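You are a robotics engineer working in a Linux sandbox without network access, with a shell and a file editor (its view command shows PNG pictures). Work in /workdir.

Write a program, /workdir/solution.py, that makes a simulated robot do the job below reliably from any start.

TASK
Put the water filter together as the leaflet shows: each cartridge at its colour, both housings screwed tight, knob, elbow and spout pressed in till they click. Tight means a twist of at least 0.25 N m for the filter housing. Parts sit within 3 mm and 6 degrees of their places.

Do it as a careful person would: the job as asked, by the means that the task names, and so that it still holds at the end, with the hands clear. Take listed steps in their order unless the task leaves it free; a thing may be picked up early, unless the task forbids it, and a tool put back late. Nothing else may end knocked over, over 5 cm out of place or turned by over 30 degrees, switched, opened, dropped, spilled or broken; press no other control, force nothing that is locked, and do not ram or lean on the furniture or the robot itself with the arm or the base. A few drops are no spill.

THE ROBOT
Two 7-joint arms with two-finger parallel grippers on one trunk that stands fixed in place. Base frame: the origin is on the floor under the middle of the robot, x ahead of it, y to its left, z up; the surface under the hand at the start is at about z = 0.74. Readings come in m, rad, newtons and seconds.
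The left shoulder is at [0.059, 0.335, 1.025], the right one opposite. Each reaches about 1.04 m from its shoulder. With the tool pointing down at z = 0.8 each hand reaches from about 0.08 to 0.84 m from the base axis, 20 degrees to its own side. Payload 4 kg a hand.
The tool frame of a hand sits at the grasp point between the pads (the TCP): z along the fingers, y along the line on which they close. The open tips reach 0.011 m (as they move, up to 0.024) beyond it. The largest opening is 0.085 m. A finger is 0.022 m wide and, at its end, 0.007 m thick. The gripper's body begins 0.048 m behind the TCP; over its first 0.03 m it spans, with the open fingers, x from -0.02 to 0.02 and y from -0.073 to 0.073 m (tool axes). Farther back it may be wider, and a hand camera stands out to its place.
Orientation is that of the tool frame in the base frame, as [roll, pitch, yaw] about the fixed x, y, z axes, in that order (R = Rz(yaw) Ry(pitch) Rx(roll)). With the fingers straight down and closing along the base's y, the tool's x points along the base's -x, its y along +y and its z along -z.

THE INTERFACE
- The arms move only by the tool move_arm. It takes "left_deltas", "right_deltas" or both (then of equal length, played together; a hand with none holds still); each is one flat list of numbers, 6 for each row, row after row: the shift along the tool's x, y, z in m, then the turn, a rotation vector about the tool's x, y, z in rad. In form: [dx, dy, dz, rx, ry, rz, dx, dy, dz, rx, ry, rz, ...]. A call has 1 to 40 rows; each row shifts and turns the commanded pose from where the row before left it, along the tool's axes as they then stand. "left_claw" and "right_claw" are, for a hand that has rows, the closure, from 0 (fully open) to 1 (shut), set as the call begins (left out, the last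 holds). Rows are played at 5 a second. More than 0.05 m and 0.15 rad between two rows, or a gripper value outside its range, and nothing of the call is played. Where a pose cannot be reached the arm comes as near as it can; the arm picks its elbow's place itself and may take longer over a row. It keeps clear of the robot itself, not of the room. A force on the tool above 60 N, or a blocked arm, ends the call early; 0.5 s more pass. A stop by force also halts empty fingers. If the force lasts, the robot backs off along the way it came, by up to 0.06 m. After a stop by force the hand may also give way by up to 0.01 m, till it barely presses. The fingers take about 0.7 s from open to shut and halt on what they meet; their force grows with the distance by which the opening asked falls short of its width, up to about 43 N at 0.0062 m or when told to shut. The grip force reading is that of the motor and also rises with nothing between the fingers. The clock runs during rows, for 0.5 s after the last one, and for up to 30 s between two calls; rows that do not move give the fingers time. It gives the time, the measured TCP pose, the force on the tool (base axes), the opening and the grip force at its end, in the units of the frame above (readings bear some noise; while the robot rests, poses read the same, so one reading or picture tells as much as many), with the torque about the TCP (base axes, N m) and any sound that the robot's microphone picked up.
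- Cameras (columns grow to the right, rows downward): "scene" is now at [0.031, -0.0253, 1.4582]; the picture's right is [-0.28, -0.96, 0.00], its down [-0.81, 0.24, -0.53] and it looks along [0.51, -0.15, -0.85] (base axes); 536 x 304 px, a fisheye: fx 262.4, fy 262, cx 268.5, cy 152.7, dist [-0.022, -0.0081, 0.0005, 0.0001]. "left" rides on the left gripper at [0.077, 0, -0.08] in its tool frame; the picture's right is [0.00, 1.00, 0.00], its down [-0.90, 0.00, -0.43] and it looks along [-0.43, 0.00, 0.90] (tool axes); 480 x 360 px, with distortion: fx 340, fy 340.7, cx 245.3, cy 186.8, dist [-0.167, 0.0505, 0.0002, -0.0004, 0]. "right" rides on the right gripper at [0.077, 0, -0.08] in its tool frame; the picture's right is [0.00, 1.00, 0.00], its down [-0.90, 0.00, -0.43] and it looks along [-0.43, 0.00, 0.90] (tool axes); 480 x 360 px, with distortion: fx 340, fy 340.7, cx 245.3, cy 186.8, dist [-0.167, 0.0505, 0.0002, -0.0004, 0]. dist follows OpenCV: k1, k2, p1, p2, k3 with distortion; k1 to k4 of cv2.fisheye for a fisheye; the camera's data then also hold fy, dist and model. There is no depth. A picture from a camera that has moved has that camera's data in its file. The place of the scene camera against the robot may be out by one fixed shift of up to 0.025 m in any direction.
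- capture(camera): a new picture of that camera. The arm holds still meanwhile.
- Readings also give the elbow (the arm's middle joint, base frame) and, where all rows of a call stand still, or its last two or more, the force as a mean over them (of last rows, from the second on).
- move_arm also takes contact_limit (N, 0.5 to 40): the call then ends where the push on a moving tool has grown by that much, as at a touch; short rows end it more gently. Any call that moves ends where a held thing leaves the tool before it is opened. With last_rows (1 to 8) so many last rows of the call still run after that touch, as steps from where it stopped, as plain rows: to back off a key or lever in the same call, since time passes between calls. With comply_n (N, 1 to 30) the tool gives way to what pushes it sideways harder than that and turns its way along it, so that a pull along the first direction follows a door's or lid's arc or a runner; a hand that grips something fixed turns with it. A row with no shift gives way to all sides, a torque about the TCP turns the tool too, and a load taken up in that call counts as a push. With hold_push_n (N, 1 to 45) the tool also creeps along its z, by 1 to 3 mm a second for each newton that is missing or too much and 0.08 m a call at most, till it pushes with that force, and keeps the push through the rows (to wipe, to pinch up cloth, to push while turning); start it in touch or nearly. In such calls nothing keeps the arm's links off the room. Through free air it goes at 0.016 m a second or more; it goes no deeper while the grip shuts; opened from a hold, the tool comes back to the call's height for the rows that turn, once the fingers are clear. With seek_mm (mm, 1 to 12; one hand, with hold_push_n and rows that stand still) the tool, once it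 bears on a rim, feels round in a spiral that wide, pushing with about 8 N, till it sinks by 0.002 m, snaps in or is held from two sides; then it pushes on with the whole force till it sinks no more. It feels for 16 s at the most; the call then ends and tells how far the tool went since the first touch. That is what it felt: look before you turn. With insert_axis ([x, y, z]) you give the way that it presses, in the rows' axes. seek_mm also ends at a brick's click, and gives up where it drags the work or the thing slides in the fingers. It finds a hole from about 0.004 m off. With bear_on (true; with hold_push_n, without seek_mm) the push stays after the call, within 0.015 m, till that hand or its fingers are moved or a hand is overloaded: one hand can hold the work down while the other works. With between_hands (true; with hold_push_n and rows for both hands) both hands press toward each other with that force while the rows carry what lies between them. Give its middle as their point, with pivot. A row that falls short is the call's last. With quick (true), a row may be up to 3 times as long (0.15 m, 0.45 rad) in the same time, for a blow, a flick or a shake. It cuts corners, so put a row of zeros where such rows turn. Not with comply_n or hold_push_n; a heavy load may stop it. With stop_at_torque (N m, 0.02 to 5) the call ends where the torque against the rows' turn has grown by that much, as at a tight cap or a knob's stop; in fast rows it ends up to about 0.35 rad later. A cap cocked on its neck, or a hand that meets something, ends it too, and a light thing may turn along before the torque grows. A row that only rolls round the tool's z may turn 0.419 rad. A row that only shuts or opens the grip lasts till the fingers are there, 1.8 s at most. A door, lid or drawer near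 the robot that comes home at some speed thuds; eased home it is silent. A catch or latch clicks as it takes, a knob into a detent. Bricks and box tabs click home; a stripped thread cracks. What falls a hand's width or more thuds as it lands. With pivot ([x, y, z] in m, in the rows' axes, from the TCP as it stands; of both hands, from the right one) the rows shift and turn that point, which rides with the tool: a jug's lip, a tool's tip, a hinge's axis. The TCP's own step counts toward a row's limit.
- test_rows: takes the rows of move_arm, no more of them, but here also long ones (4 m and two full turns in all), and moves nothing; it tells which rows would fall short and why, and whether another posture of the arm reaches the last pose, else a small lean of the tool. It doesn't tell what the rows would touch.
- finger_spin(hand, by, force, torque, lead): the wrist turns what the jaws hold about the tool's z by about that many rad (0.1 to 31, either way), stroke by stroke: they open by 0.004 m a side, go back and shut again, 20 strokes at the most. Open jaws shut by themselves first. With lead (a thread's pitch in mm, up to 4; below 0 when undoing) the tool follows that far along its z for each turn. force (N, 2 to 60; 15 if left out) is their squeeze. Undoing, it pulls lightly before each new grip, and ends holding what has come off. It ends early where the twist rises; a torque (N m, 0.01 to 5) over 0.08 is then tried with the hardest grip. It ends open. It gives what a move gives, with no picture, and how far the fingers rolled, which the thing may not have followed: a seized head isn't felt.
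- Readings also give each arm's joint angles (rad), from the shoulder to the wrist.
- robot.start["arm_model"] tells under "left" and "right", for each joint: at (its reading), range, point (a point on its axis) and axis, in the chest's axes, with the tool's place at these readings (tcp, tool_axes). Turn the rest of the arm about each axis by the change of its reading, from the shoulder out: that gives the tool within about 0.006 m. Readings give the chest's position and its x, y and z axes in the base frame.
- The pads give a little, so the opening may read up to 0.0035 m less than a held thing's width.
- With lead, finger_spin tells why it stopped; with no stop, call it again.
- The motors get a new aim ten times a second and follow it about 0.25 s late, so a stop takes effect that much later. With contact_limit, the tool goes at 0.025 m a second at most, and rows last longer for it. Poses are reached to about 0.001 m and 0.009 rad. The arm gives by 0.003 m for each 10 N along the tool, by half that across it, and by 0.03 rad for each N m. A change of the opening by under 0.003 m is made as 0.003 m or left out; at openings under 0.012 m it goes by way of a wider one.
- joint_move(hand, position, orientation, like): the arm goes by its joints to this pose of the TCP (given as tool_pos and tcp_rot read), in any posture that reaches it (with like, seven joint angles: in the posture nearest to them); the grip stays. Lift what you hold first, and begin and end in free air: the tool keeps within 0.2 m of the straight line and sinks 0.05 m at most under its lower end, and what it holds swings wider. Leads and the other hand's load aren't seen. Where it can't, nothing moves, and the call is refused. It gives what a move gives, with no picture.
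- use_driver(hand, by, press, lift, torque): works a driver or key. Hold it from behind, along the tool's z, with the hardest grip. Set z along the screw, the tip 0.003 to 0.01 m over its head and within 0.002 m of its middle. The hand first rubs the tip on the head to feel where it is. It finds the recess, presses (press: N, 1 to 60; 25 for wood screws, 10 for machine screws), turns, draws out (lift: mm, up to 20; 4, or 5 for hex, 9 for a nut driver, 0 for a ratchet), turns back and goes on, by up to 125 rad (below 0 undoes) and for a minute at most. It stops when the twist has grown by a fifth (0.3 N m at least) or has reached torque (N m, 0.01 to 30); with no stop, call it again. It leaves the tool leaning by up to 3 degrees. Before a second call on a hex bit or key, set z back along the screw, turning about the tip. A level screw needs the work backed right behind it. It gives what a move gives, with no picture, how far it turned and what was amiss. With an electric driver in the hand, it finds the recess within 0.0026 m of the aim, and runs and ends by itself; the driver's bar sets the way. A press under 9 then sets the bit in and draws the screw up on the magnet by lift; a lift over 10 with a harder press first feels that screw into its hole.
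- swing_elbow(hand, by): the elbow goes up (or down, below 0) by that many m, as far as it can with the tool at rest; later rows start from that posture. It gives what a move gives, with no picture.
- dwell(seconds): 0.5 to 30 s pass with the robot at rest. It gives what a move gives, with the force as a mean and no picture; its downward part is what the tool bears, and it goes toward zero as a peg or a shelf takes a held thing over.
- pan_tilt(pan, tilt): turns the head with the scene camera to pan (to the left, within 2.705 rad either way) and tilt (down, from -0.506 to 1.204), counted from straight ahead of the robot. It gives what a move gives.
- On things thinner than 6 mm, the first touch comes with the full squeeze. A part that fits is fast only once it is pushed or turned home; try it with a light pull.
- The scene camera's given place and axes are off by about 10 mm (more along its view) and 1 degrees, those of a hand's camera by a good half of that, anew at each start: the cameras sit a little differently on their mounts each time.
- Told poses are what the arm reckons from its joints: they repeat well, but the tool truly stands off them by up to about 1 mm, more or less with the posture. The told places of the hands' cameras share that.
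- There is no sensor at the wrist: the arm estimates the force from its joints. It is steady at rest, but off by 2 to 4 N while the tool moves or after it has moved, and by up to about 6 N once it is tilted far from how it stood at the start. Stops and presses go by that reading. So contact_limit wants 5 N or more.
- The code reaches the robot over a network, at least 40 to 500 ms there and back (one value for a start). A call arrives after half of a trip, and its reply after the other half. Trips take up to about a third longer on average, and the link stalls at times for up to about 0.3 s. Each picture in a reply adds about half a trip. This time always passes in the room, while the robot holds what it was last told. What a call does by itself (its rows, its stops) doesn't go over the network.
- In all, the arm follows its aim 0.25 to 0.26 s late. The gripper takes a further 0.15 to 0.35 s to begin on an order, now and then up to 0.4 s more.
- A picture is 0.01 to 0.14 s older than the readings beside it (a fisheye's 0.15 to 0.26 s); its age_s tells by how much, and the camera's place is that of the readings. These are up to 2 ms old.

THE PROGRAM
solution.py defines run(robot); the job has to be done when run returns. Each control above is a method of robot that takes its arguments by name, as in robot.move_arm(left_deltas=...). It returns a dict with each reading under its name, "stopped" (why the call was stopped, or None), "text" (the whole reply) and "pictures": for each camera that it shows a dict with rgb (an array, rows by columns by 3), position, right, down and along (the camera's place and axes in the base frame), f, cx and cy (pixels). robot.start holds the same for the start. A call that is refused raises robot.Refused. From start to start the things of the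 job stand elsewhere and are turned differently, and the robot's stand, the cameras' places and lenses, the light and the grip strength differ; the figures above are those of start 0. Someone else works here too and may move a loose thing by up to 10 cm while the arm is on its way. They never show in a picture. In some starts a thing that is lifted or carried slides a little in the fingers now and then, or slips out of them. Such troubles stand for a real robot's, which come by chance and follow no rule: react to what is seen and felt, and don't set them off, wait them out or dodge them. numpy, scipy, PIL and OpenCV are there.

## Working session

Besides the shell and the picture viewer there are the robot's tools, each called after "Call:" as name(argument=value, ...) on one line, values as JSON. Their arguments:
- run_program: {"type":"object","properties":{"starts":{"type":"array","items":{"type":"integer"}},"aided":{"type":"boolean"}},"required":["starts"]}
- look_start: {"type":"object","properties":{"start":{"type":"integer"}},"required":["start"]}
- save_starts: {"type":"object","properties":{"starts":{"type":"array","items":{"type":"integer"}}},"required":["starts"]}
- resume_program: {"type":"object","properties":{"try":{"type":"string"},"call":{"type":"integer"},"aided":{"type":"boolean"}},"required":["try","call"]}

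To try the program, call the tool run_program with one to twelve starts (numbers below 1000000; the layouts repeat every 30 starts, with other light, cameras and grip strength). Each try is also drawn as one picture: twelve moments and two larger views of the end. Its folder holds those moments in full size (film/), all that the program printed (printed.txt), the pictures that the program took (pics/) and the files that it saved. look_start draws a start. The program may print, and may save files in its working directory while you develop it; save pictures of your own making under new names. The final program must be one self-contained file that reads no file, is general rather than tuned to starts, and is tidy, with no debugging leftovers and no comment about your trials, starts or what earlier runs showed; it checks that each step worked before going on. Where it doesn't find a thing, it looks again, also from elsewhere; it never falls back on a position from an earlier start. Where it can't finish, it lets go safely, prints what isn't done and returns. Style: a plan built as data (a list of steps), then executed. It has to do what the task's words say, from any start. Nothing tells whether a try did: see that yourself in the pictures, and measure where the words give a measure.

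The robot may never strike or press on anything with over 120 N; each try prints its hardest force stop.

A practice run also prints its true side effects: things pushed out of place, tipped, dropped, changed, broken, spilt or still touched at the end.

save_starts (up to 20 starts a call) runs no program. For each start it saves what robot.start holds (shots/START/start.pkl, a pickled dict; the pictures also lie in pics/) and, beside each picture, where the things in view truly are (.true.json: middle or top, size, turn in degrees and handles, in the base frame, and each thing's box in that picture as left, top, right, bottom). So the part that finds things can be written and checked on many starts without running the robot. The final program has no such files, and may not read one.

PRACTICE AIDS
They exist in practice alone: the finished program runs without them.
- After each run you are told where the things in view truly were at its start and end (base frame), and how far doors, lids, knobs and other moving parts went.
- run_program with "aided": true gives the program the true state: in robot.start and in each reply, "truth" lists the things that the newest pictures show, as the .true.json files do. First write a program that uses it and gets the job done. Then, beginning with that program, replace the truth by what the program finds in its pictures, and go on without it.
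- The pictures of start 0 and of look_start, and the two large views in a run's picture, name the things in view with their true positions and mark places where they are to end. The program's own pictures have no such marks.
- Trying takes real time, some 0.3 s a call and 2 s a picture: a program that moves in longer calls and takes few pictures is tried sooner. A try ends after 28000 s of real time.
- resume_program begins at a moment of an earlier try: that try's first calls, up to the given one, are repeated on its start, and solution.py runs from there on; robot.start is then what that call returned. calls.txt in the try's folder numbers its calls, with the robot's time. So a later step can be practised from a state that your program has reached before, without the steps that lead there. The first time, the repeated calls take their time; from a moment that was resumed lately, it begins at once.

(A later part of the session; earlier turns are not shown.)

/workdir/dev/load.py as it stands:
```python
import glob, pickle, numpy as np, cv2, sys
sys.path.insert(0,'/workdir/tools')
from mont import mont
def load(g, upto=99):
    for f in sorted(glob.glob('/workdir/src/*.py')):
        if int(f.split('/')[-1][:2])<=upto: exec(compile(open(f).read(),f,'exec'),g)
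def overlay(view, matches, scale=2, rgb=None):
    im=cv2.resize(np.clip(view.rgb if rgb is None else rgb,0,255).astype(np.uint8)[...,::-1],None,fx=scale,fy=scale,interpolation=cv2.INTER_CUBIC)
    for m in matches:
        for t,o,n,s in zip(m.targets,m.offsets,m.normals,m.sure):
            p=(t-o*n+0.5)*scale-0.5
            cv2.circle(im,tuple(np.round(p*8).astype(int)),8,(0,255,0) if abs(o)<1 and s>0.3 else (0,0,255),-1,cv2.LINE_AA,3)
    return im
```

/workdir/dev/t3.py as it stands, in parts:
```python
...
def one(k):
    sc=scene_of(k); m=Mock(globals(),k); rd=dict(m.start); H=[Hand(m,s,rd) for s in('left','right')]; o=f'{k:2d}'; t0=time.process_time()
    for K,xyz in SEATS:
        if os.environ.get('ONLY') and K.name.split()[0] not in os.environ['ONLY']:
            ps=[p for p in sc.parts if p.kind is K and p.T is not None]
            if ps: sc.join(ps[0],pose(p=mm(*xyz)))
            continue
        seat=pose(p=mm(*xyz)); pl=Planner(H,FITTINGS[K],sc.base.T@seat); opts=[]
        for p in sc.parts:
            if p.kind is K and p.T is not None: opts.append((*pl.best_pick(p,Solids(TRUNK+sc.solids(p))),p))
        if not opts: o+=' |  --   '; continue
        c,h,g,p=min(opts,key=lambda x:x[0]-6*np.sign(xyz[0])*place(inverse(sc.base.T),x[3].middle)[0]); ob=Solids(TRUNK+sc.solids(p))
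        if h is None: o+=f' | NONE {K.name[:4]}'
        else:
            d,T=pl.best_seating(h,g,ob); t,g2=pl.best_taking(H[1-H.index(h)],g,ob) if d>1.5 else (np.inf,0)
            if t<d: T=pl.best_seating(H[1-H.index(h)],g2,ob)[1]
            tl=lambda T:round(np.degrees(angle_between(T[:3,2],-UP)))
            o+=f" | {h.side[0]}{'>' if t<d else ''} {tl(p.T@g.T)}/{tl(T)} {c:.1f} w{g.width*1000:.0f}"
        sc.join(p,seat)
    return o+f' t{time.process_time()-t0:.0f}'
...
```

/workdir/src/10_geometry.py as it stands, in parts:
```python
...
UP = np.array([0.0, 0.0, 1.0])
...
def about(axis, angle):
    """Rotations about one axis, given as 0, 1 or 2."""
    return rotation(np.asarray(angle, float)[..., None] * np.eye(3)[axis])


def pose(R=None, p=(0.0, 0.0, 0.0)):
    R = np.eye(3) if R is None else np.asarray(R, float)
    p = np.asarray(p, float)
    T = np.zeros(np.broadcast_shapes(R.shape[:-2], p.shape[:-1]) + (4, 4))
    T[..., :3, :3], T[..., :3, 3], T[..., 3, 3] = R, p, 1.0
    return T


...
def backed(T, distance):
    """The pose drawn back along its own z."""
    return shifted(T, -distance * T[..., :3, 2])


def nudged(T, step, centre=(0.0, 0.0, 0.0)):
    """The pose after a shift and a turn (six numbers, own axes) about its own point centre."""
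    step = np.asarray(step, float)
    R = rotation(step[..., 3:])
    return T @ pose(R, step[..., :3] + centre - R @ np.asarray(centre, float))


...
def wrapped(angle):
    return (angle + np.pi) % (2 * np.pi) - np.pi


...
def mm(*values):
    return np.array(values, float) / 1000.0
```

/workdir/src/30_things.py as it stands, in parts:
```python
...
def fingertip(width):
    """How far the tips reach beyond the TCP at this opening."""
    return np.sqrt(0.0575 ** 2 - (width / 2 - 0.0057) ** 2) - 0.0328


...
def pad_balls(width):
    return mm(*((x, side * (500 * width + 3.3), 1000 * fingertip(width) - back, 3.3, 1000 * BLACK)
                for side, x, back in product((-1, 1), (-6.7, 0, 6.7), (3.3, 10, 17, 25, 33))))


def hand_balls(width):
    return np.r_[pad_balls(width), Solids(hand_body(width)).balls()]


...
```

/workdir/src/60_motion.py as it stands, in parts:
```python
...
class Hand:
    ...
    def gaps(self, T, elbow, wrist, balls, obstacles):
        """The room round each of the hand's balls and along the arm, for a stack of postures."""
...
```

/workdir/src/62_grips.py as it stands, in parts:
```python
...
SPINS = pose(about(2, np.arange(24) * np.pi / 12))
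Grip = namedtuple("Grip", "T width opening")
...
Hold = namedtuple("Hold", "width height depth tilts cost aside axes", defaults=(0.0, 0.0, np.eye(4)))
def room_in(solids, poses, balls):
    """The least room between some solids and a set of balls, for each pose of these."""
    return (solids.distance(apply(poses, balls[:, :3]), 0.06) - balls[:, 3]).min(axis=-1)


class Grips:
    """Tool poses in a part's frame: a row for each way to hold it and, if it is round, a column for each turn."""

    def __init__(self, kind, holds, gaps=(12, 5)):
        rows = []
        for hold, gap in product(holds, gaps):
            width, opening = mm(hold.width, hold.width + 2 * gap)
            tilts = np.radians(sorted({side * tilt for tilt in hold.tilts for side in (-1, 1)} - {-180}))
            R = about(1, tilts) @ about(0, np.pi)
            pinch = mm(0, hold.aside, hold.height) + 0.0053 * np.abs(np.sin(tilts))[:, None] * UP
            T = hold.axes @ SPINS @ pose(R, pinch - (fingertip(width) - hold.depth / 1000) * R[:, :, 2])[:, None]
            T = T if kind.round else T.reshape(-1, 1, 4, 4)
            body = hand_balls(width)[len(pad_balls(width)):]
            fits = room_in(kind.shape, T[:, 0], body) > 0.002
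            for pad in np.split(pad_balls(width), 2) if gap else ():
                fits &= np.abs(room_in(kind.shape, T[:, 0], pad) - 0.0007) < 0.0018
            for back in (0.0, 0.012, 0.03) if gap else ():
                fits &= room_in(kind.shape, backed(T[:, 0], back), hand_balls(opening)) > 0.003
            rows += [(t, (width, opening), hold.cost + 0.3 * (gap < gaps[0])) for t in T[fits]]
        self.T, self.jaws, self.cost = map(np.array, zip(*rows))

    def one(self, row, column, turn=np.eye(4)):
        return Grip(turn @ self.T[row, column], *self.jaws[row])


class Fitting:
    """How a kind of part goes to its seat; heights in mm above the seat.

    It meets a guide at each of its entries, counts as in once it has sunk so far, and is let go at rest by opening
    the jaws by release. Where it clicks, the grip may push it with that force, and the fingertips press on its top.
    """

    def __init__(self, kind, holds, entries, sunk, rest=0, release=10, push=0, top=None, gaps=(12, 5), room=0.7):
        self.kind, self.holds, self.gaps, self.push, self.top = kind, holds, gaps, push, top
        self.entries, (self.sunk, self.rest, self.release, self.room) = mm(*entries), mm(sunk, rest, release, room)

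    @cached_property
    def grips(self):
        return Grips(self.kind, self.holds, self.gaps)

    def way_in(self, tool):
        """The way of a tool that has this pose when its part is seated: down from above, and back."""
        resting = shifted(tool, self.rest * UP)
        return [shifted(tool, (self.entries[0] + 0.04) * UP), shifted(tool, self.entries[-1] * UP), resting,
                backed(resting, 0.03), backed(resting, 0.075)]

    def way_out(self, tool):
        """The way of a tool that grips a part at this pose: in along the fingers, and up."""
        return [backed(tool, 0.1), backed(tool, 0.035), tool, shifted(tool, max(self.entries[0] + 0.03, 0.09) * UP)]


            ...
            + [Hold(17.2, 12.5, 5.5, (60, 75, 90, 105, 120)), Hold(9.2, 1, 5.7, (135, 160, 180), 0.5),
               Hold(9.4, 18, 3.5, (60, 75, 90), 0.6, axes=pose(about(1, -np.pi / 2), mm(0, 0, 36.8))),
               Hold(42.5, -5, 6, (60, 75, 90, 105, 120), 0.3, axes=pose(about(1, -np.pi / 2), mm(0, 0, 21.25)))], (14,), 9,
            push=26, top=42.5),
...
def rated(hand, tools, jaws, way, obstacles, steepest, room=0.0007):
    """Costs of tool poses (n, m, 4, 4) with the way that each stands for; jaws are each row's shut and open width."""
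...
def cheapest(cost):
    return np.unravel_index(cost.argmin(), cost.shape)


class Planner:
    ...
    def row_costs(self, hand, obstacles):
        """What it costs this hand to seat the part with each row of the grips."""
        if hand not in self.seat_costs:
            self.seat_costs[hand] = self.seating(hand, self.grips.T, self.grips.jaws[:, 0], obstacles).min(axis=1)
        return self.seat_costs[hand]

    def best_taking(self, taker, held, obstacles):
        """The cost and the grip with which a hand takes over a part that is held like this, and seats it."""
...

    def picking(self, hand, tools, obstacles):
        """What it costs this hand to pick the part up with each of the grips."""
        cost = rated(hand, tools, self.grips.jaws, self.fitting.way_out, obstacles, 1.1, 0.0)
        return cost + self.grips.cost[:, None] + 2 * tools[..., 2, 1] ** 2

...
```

View /workdir/v/a.png

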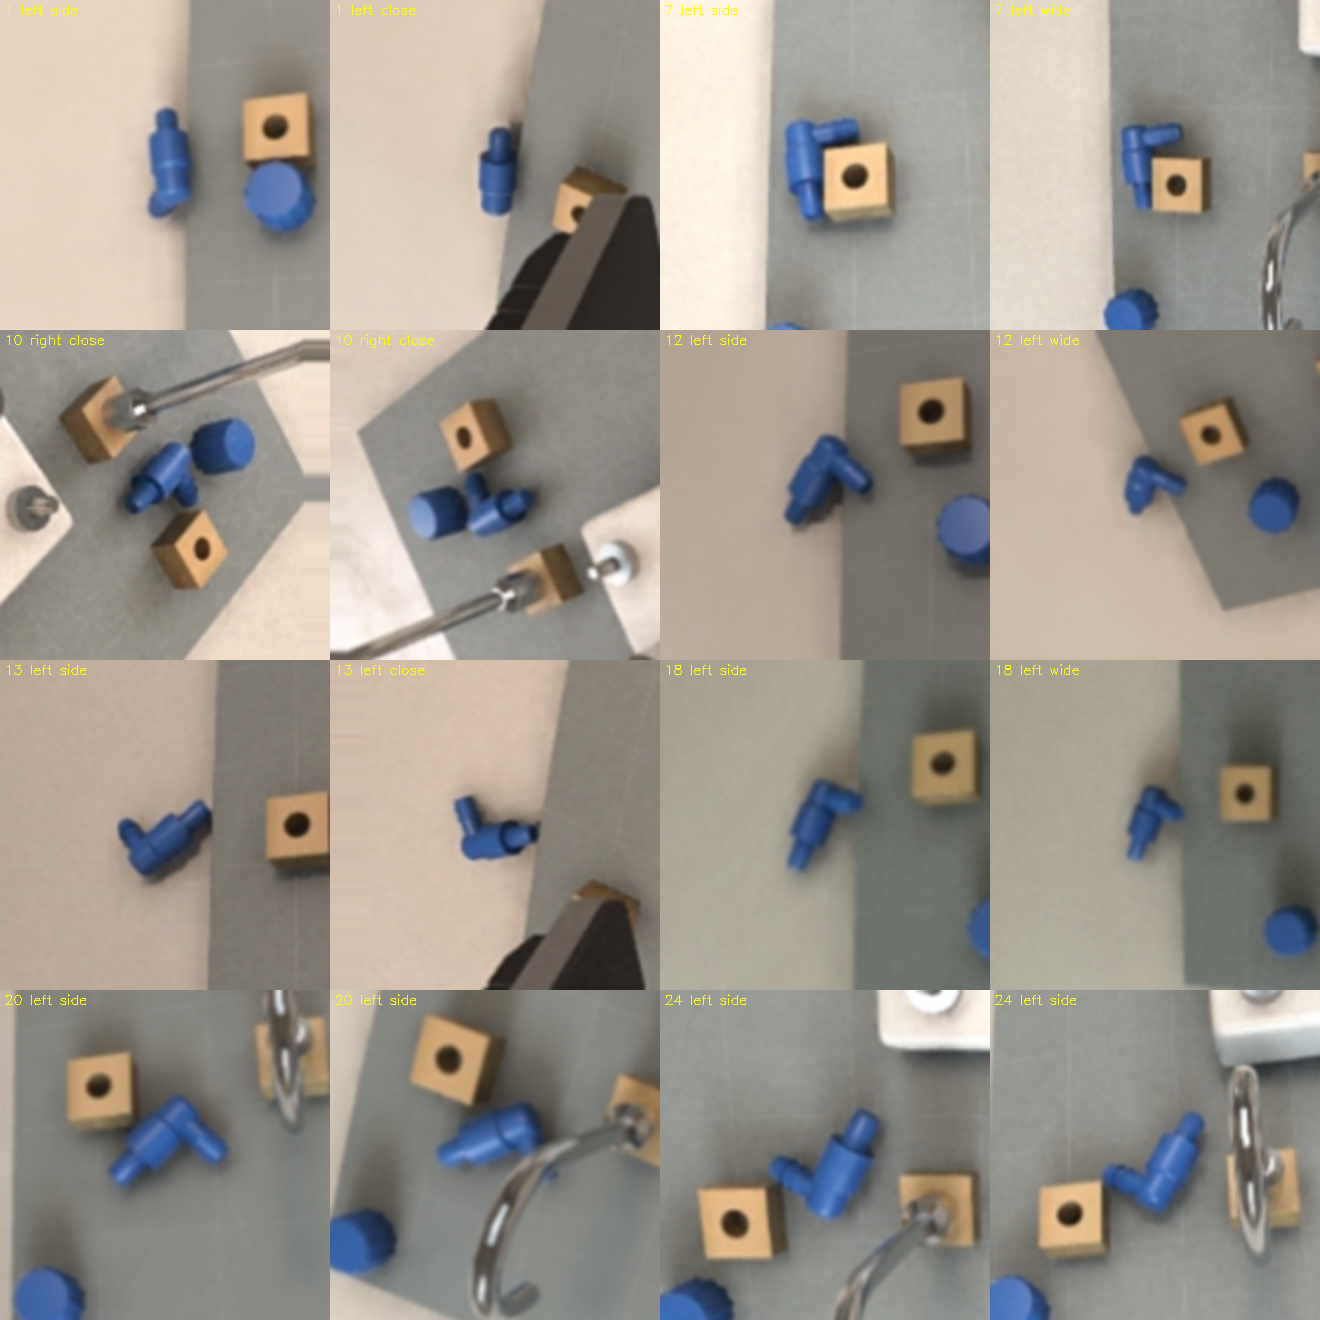

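```bash
cd /workdir; python3 - <<'E'
s=open('src/62_grips.py').read()
a=s.index('class Grips:'); b=s.index('class Fitting:')
s=s[:a]+'''def can_grip(kind, T, width, opening):
    """For tool poses in a part's frame: whether the open hand gets there, and then only the pads touch the part."""
    pads_shut = pad_balls(width)
    fits = room_in(kind.shape, T, hand_balls(width)[len(pads_shut):]) > 0.002
    if opening > width:
        for pad in np.split(pads_shut, 2):
            fits &= np.abs(room_in(kind.shape, T, pad) - 0.0007) < 0.0018
        for back in (0.0, 0.012, 0.03):
            fits[fits] = room_in(kind.shape, backed(T[fits], back), hand_balls(opening)) > 0.003
    return fits


class Grips:
    """Tool poses in a part's frame: a row for each way to hold it and, if it is round, a column for each turn."""

    def __init__(self, kind, holds, gaps=(12, 5)):
        self.kind, rows = kind, []
        for hold, gap in product(holds, gaps):
            width, opening = mm(hold.width, hold.width + 2 * gap)
            tilts = np.radians(sorted({side * tilt for tilt in hold.tilts for side in (-1, 1)} - {-180}))
            R = about(1, tilts) @ about(0, np.pi)
            pinch = mm(0, hold.aside, hold.height) + 0.0053 * np.abs(np.sin(tilts))[:, None] * UP
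            T = hold.axes @ SPINS @ pose(R, pinch - (fingertip(width) - hold.depth / 1000) * R[:, :, 2])[:, None]
            T = T if kind.round else T.reshape(-1, 1, 4, 4)
            rows += [(t, (width, opening), hold.cost + 0.3 * (gap < gaps[0]))
                     for t in T[can_grip(kind, T[:, 0], width, opening)]]
        self.T, self.jaws, self.cost = map(np.array, zip(*rows))

    def one(self, row, column):
        return Grip(self.T[row, column], *self.jaws[row])

    def levelled(self, T):
        """The same grips, turned a little so that some close level on a part that lies at this pose."""
        x, y, z = T[2, :3]
        out = copy(self)
        out.T = pose(about(2, wrapped(len(SPINS) * np.arctan2(y, x)) / len(SPINS) * (abs(z) < 0.9))) @ self.T
        return out

    def varied(self, T, chance, count=9000):
        """Less neat grips for a part that lies awkwardly: slid along the pads and turned about the pinch."""
        tools = T @ self.T
        rows, columns = chance.choice(np.argwhere((tools[..., 2, 2] < -0.3) & (np.abs(tools[..., 2, 1]) < 0.4)), count).T
        step = chance.uniform(-1, 1, (count, 6)) * (0.006, 0, 0.0025, 0.13, 0.5, 0.13)
        out = copy(self)
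        out.T, out.jaws = nudged(self.T[rows, columns], step, 0.018 * UP)[:, None], self.jaws[rows]
        out.cost = self.cost[rows] + np.linalg.norm(step * (60, 0, 100, 3, 0.5, 3), axis=1)
        keep = np.zeros(count, bool)
        for jaws in np.unique(out.jaws, axis=0):
            same = np.all(out.jaws == jaws, axis=1)
            keep[same] = can_grip(self.kind, out.T[same, 0], *jaws)
        out.T, out.jaws, out.cost = out.T[keep], out.jaws[keep], out.cost[keep]
        return out


'''+s[b:]
a=s.index('    def picking(self')
s=s[:a]+'''    def picking(self, hand, T, grips, obstacles):
        """What it costs this hand to pick a part up from this pose with each of the grips."""
        tools = T @ grips.T
        cost = rated(hand, tools, grips.jaws, self.fitting.way_out, obstacles, 1.1, 0.0)
        return cost + grips.cost[:, None] + 2 * tools[..., 2, 1] ** 2

    def best_pick(self, T, obstacles):
        """The cost, the hand and the grip of the best pick from this pose that leads to the seat."""
        grips = self.grips.levelled(T)
        picks = {hand: self.picking(hand, T, grips, obstacles) for hand in self.hands}
        best = np.inf, None, None
        for hand, cost in picks.items():
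            total = cost + self.row_costs(hand, obstacles)[:, None]
            if total.min() < best[0]:
                best = total.min(), hand, grips.one(*cheapest(total))
        for (hand, cost), taker in zip(picks.items(), self.hands[::-1]):
            for row in np.argsort(cost.min(axis=1))[:8]:
                if cost[row].min() + self.row_costs(taker, obstacles).min() + 1.5 >= best[0]:
                    break
                grip = grips.one(row, cost[row].argmin())
                total = cost[row].min() + self.best_taking(taker, grip, obstacles)[0]
                if total < best[0]:
                    best = total, hand, grip
        return best

    def any_pick(self, T, obstacles, chance):
        """The cost, the hand and the grip of a pick that at least gets the part out of where it lies."""
        best = np.inf, None, None
        for grips, hand in product((self.grips.levelled(T), self.grips.varied(T, chance)), self.hands):
            cost = self.picking(hand, T, grips, obstacles)
            if cost.min(initial=np.inf) < best[0]:
                best = cost.min(), hand, grips.one(*cheapest(cost))
        return best


'''
s=s.replace("Hold(42.5, -5, 6, (60, 75, 90, 105, 120), 0.3","Hold(42.5, -4, 6, range(15, 180, 15), 0.3")
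s=s.replace("Hold(9.4, 18, 3.5, (60, 75, 90), 0.6","Hold(9.4, 18, 3.5, (60, 75, 90, 105), 0.8")
open('src/62_grips.py','w').write(s)
def sub(f,a,b):
    s=open(f).read(); assert s.count(a)==1,(f,a,s.count(a)); open(f,'w').write(s.replace(a,b))
sub('dev/t3.py','pl.best_pick(p,','pl.best_pick(p.T,')
sub('dev/t3.py',"o+=f' | NONE {K.name[:4]}'","c,h,g=pl.any_pick(p.T,ob,sc.chance); o+=f' | NONE {K.name[:4]} any {c:.1f} '+(f'{h.side} w{g.width*1000:.0f} {np.round((p.T@g.T)[:3,2],2)}' if h else '')")
E
cd dev; export OMP_NUM_THREADS=1 OPENBLAS_NUM_THREADS=1; time ONLY="inlet" python3 t3.py 1 7 10 12 13 18 20 24
```

```text
sealing ring (18, 24); pleated cartridge (66, 24); resin cartridge (66, 24); centring ring (26, 24); filter housing (54, 24); valve knob (40, 24); inlet elbow (1624, 1); swan neck spout (474, 1); 1.596400205
 1 | l> 15/21 3.3 w42 t4
 7 | NONE inle any 1.1 left w42 [ 0.27  0.01 -0.96] t7
10 | NONE inle any 1.4 left w42 [ 0.09  0.12 -0.99] t8
12 | NONE inle any 1.3 left w42 [ 0.23 -0.44 -0.87] t8
13 | NONE inle any 1.3 left w17 [ 0.48  0.2  -0.86] t4
18 | NONE inle any 1.1 left w42 [ 0.27 -0.08 -0.96] t3
20 | NONE inle any 1.2 left w42 [ 0.1  -0.01 -0.99] t6
24 | NONE inle any 2.1 left w42 [-0.01 -0.08 -1.  ] t6
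real	0m25.620s
user	0m46.189s
sys	0m0.558s
```

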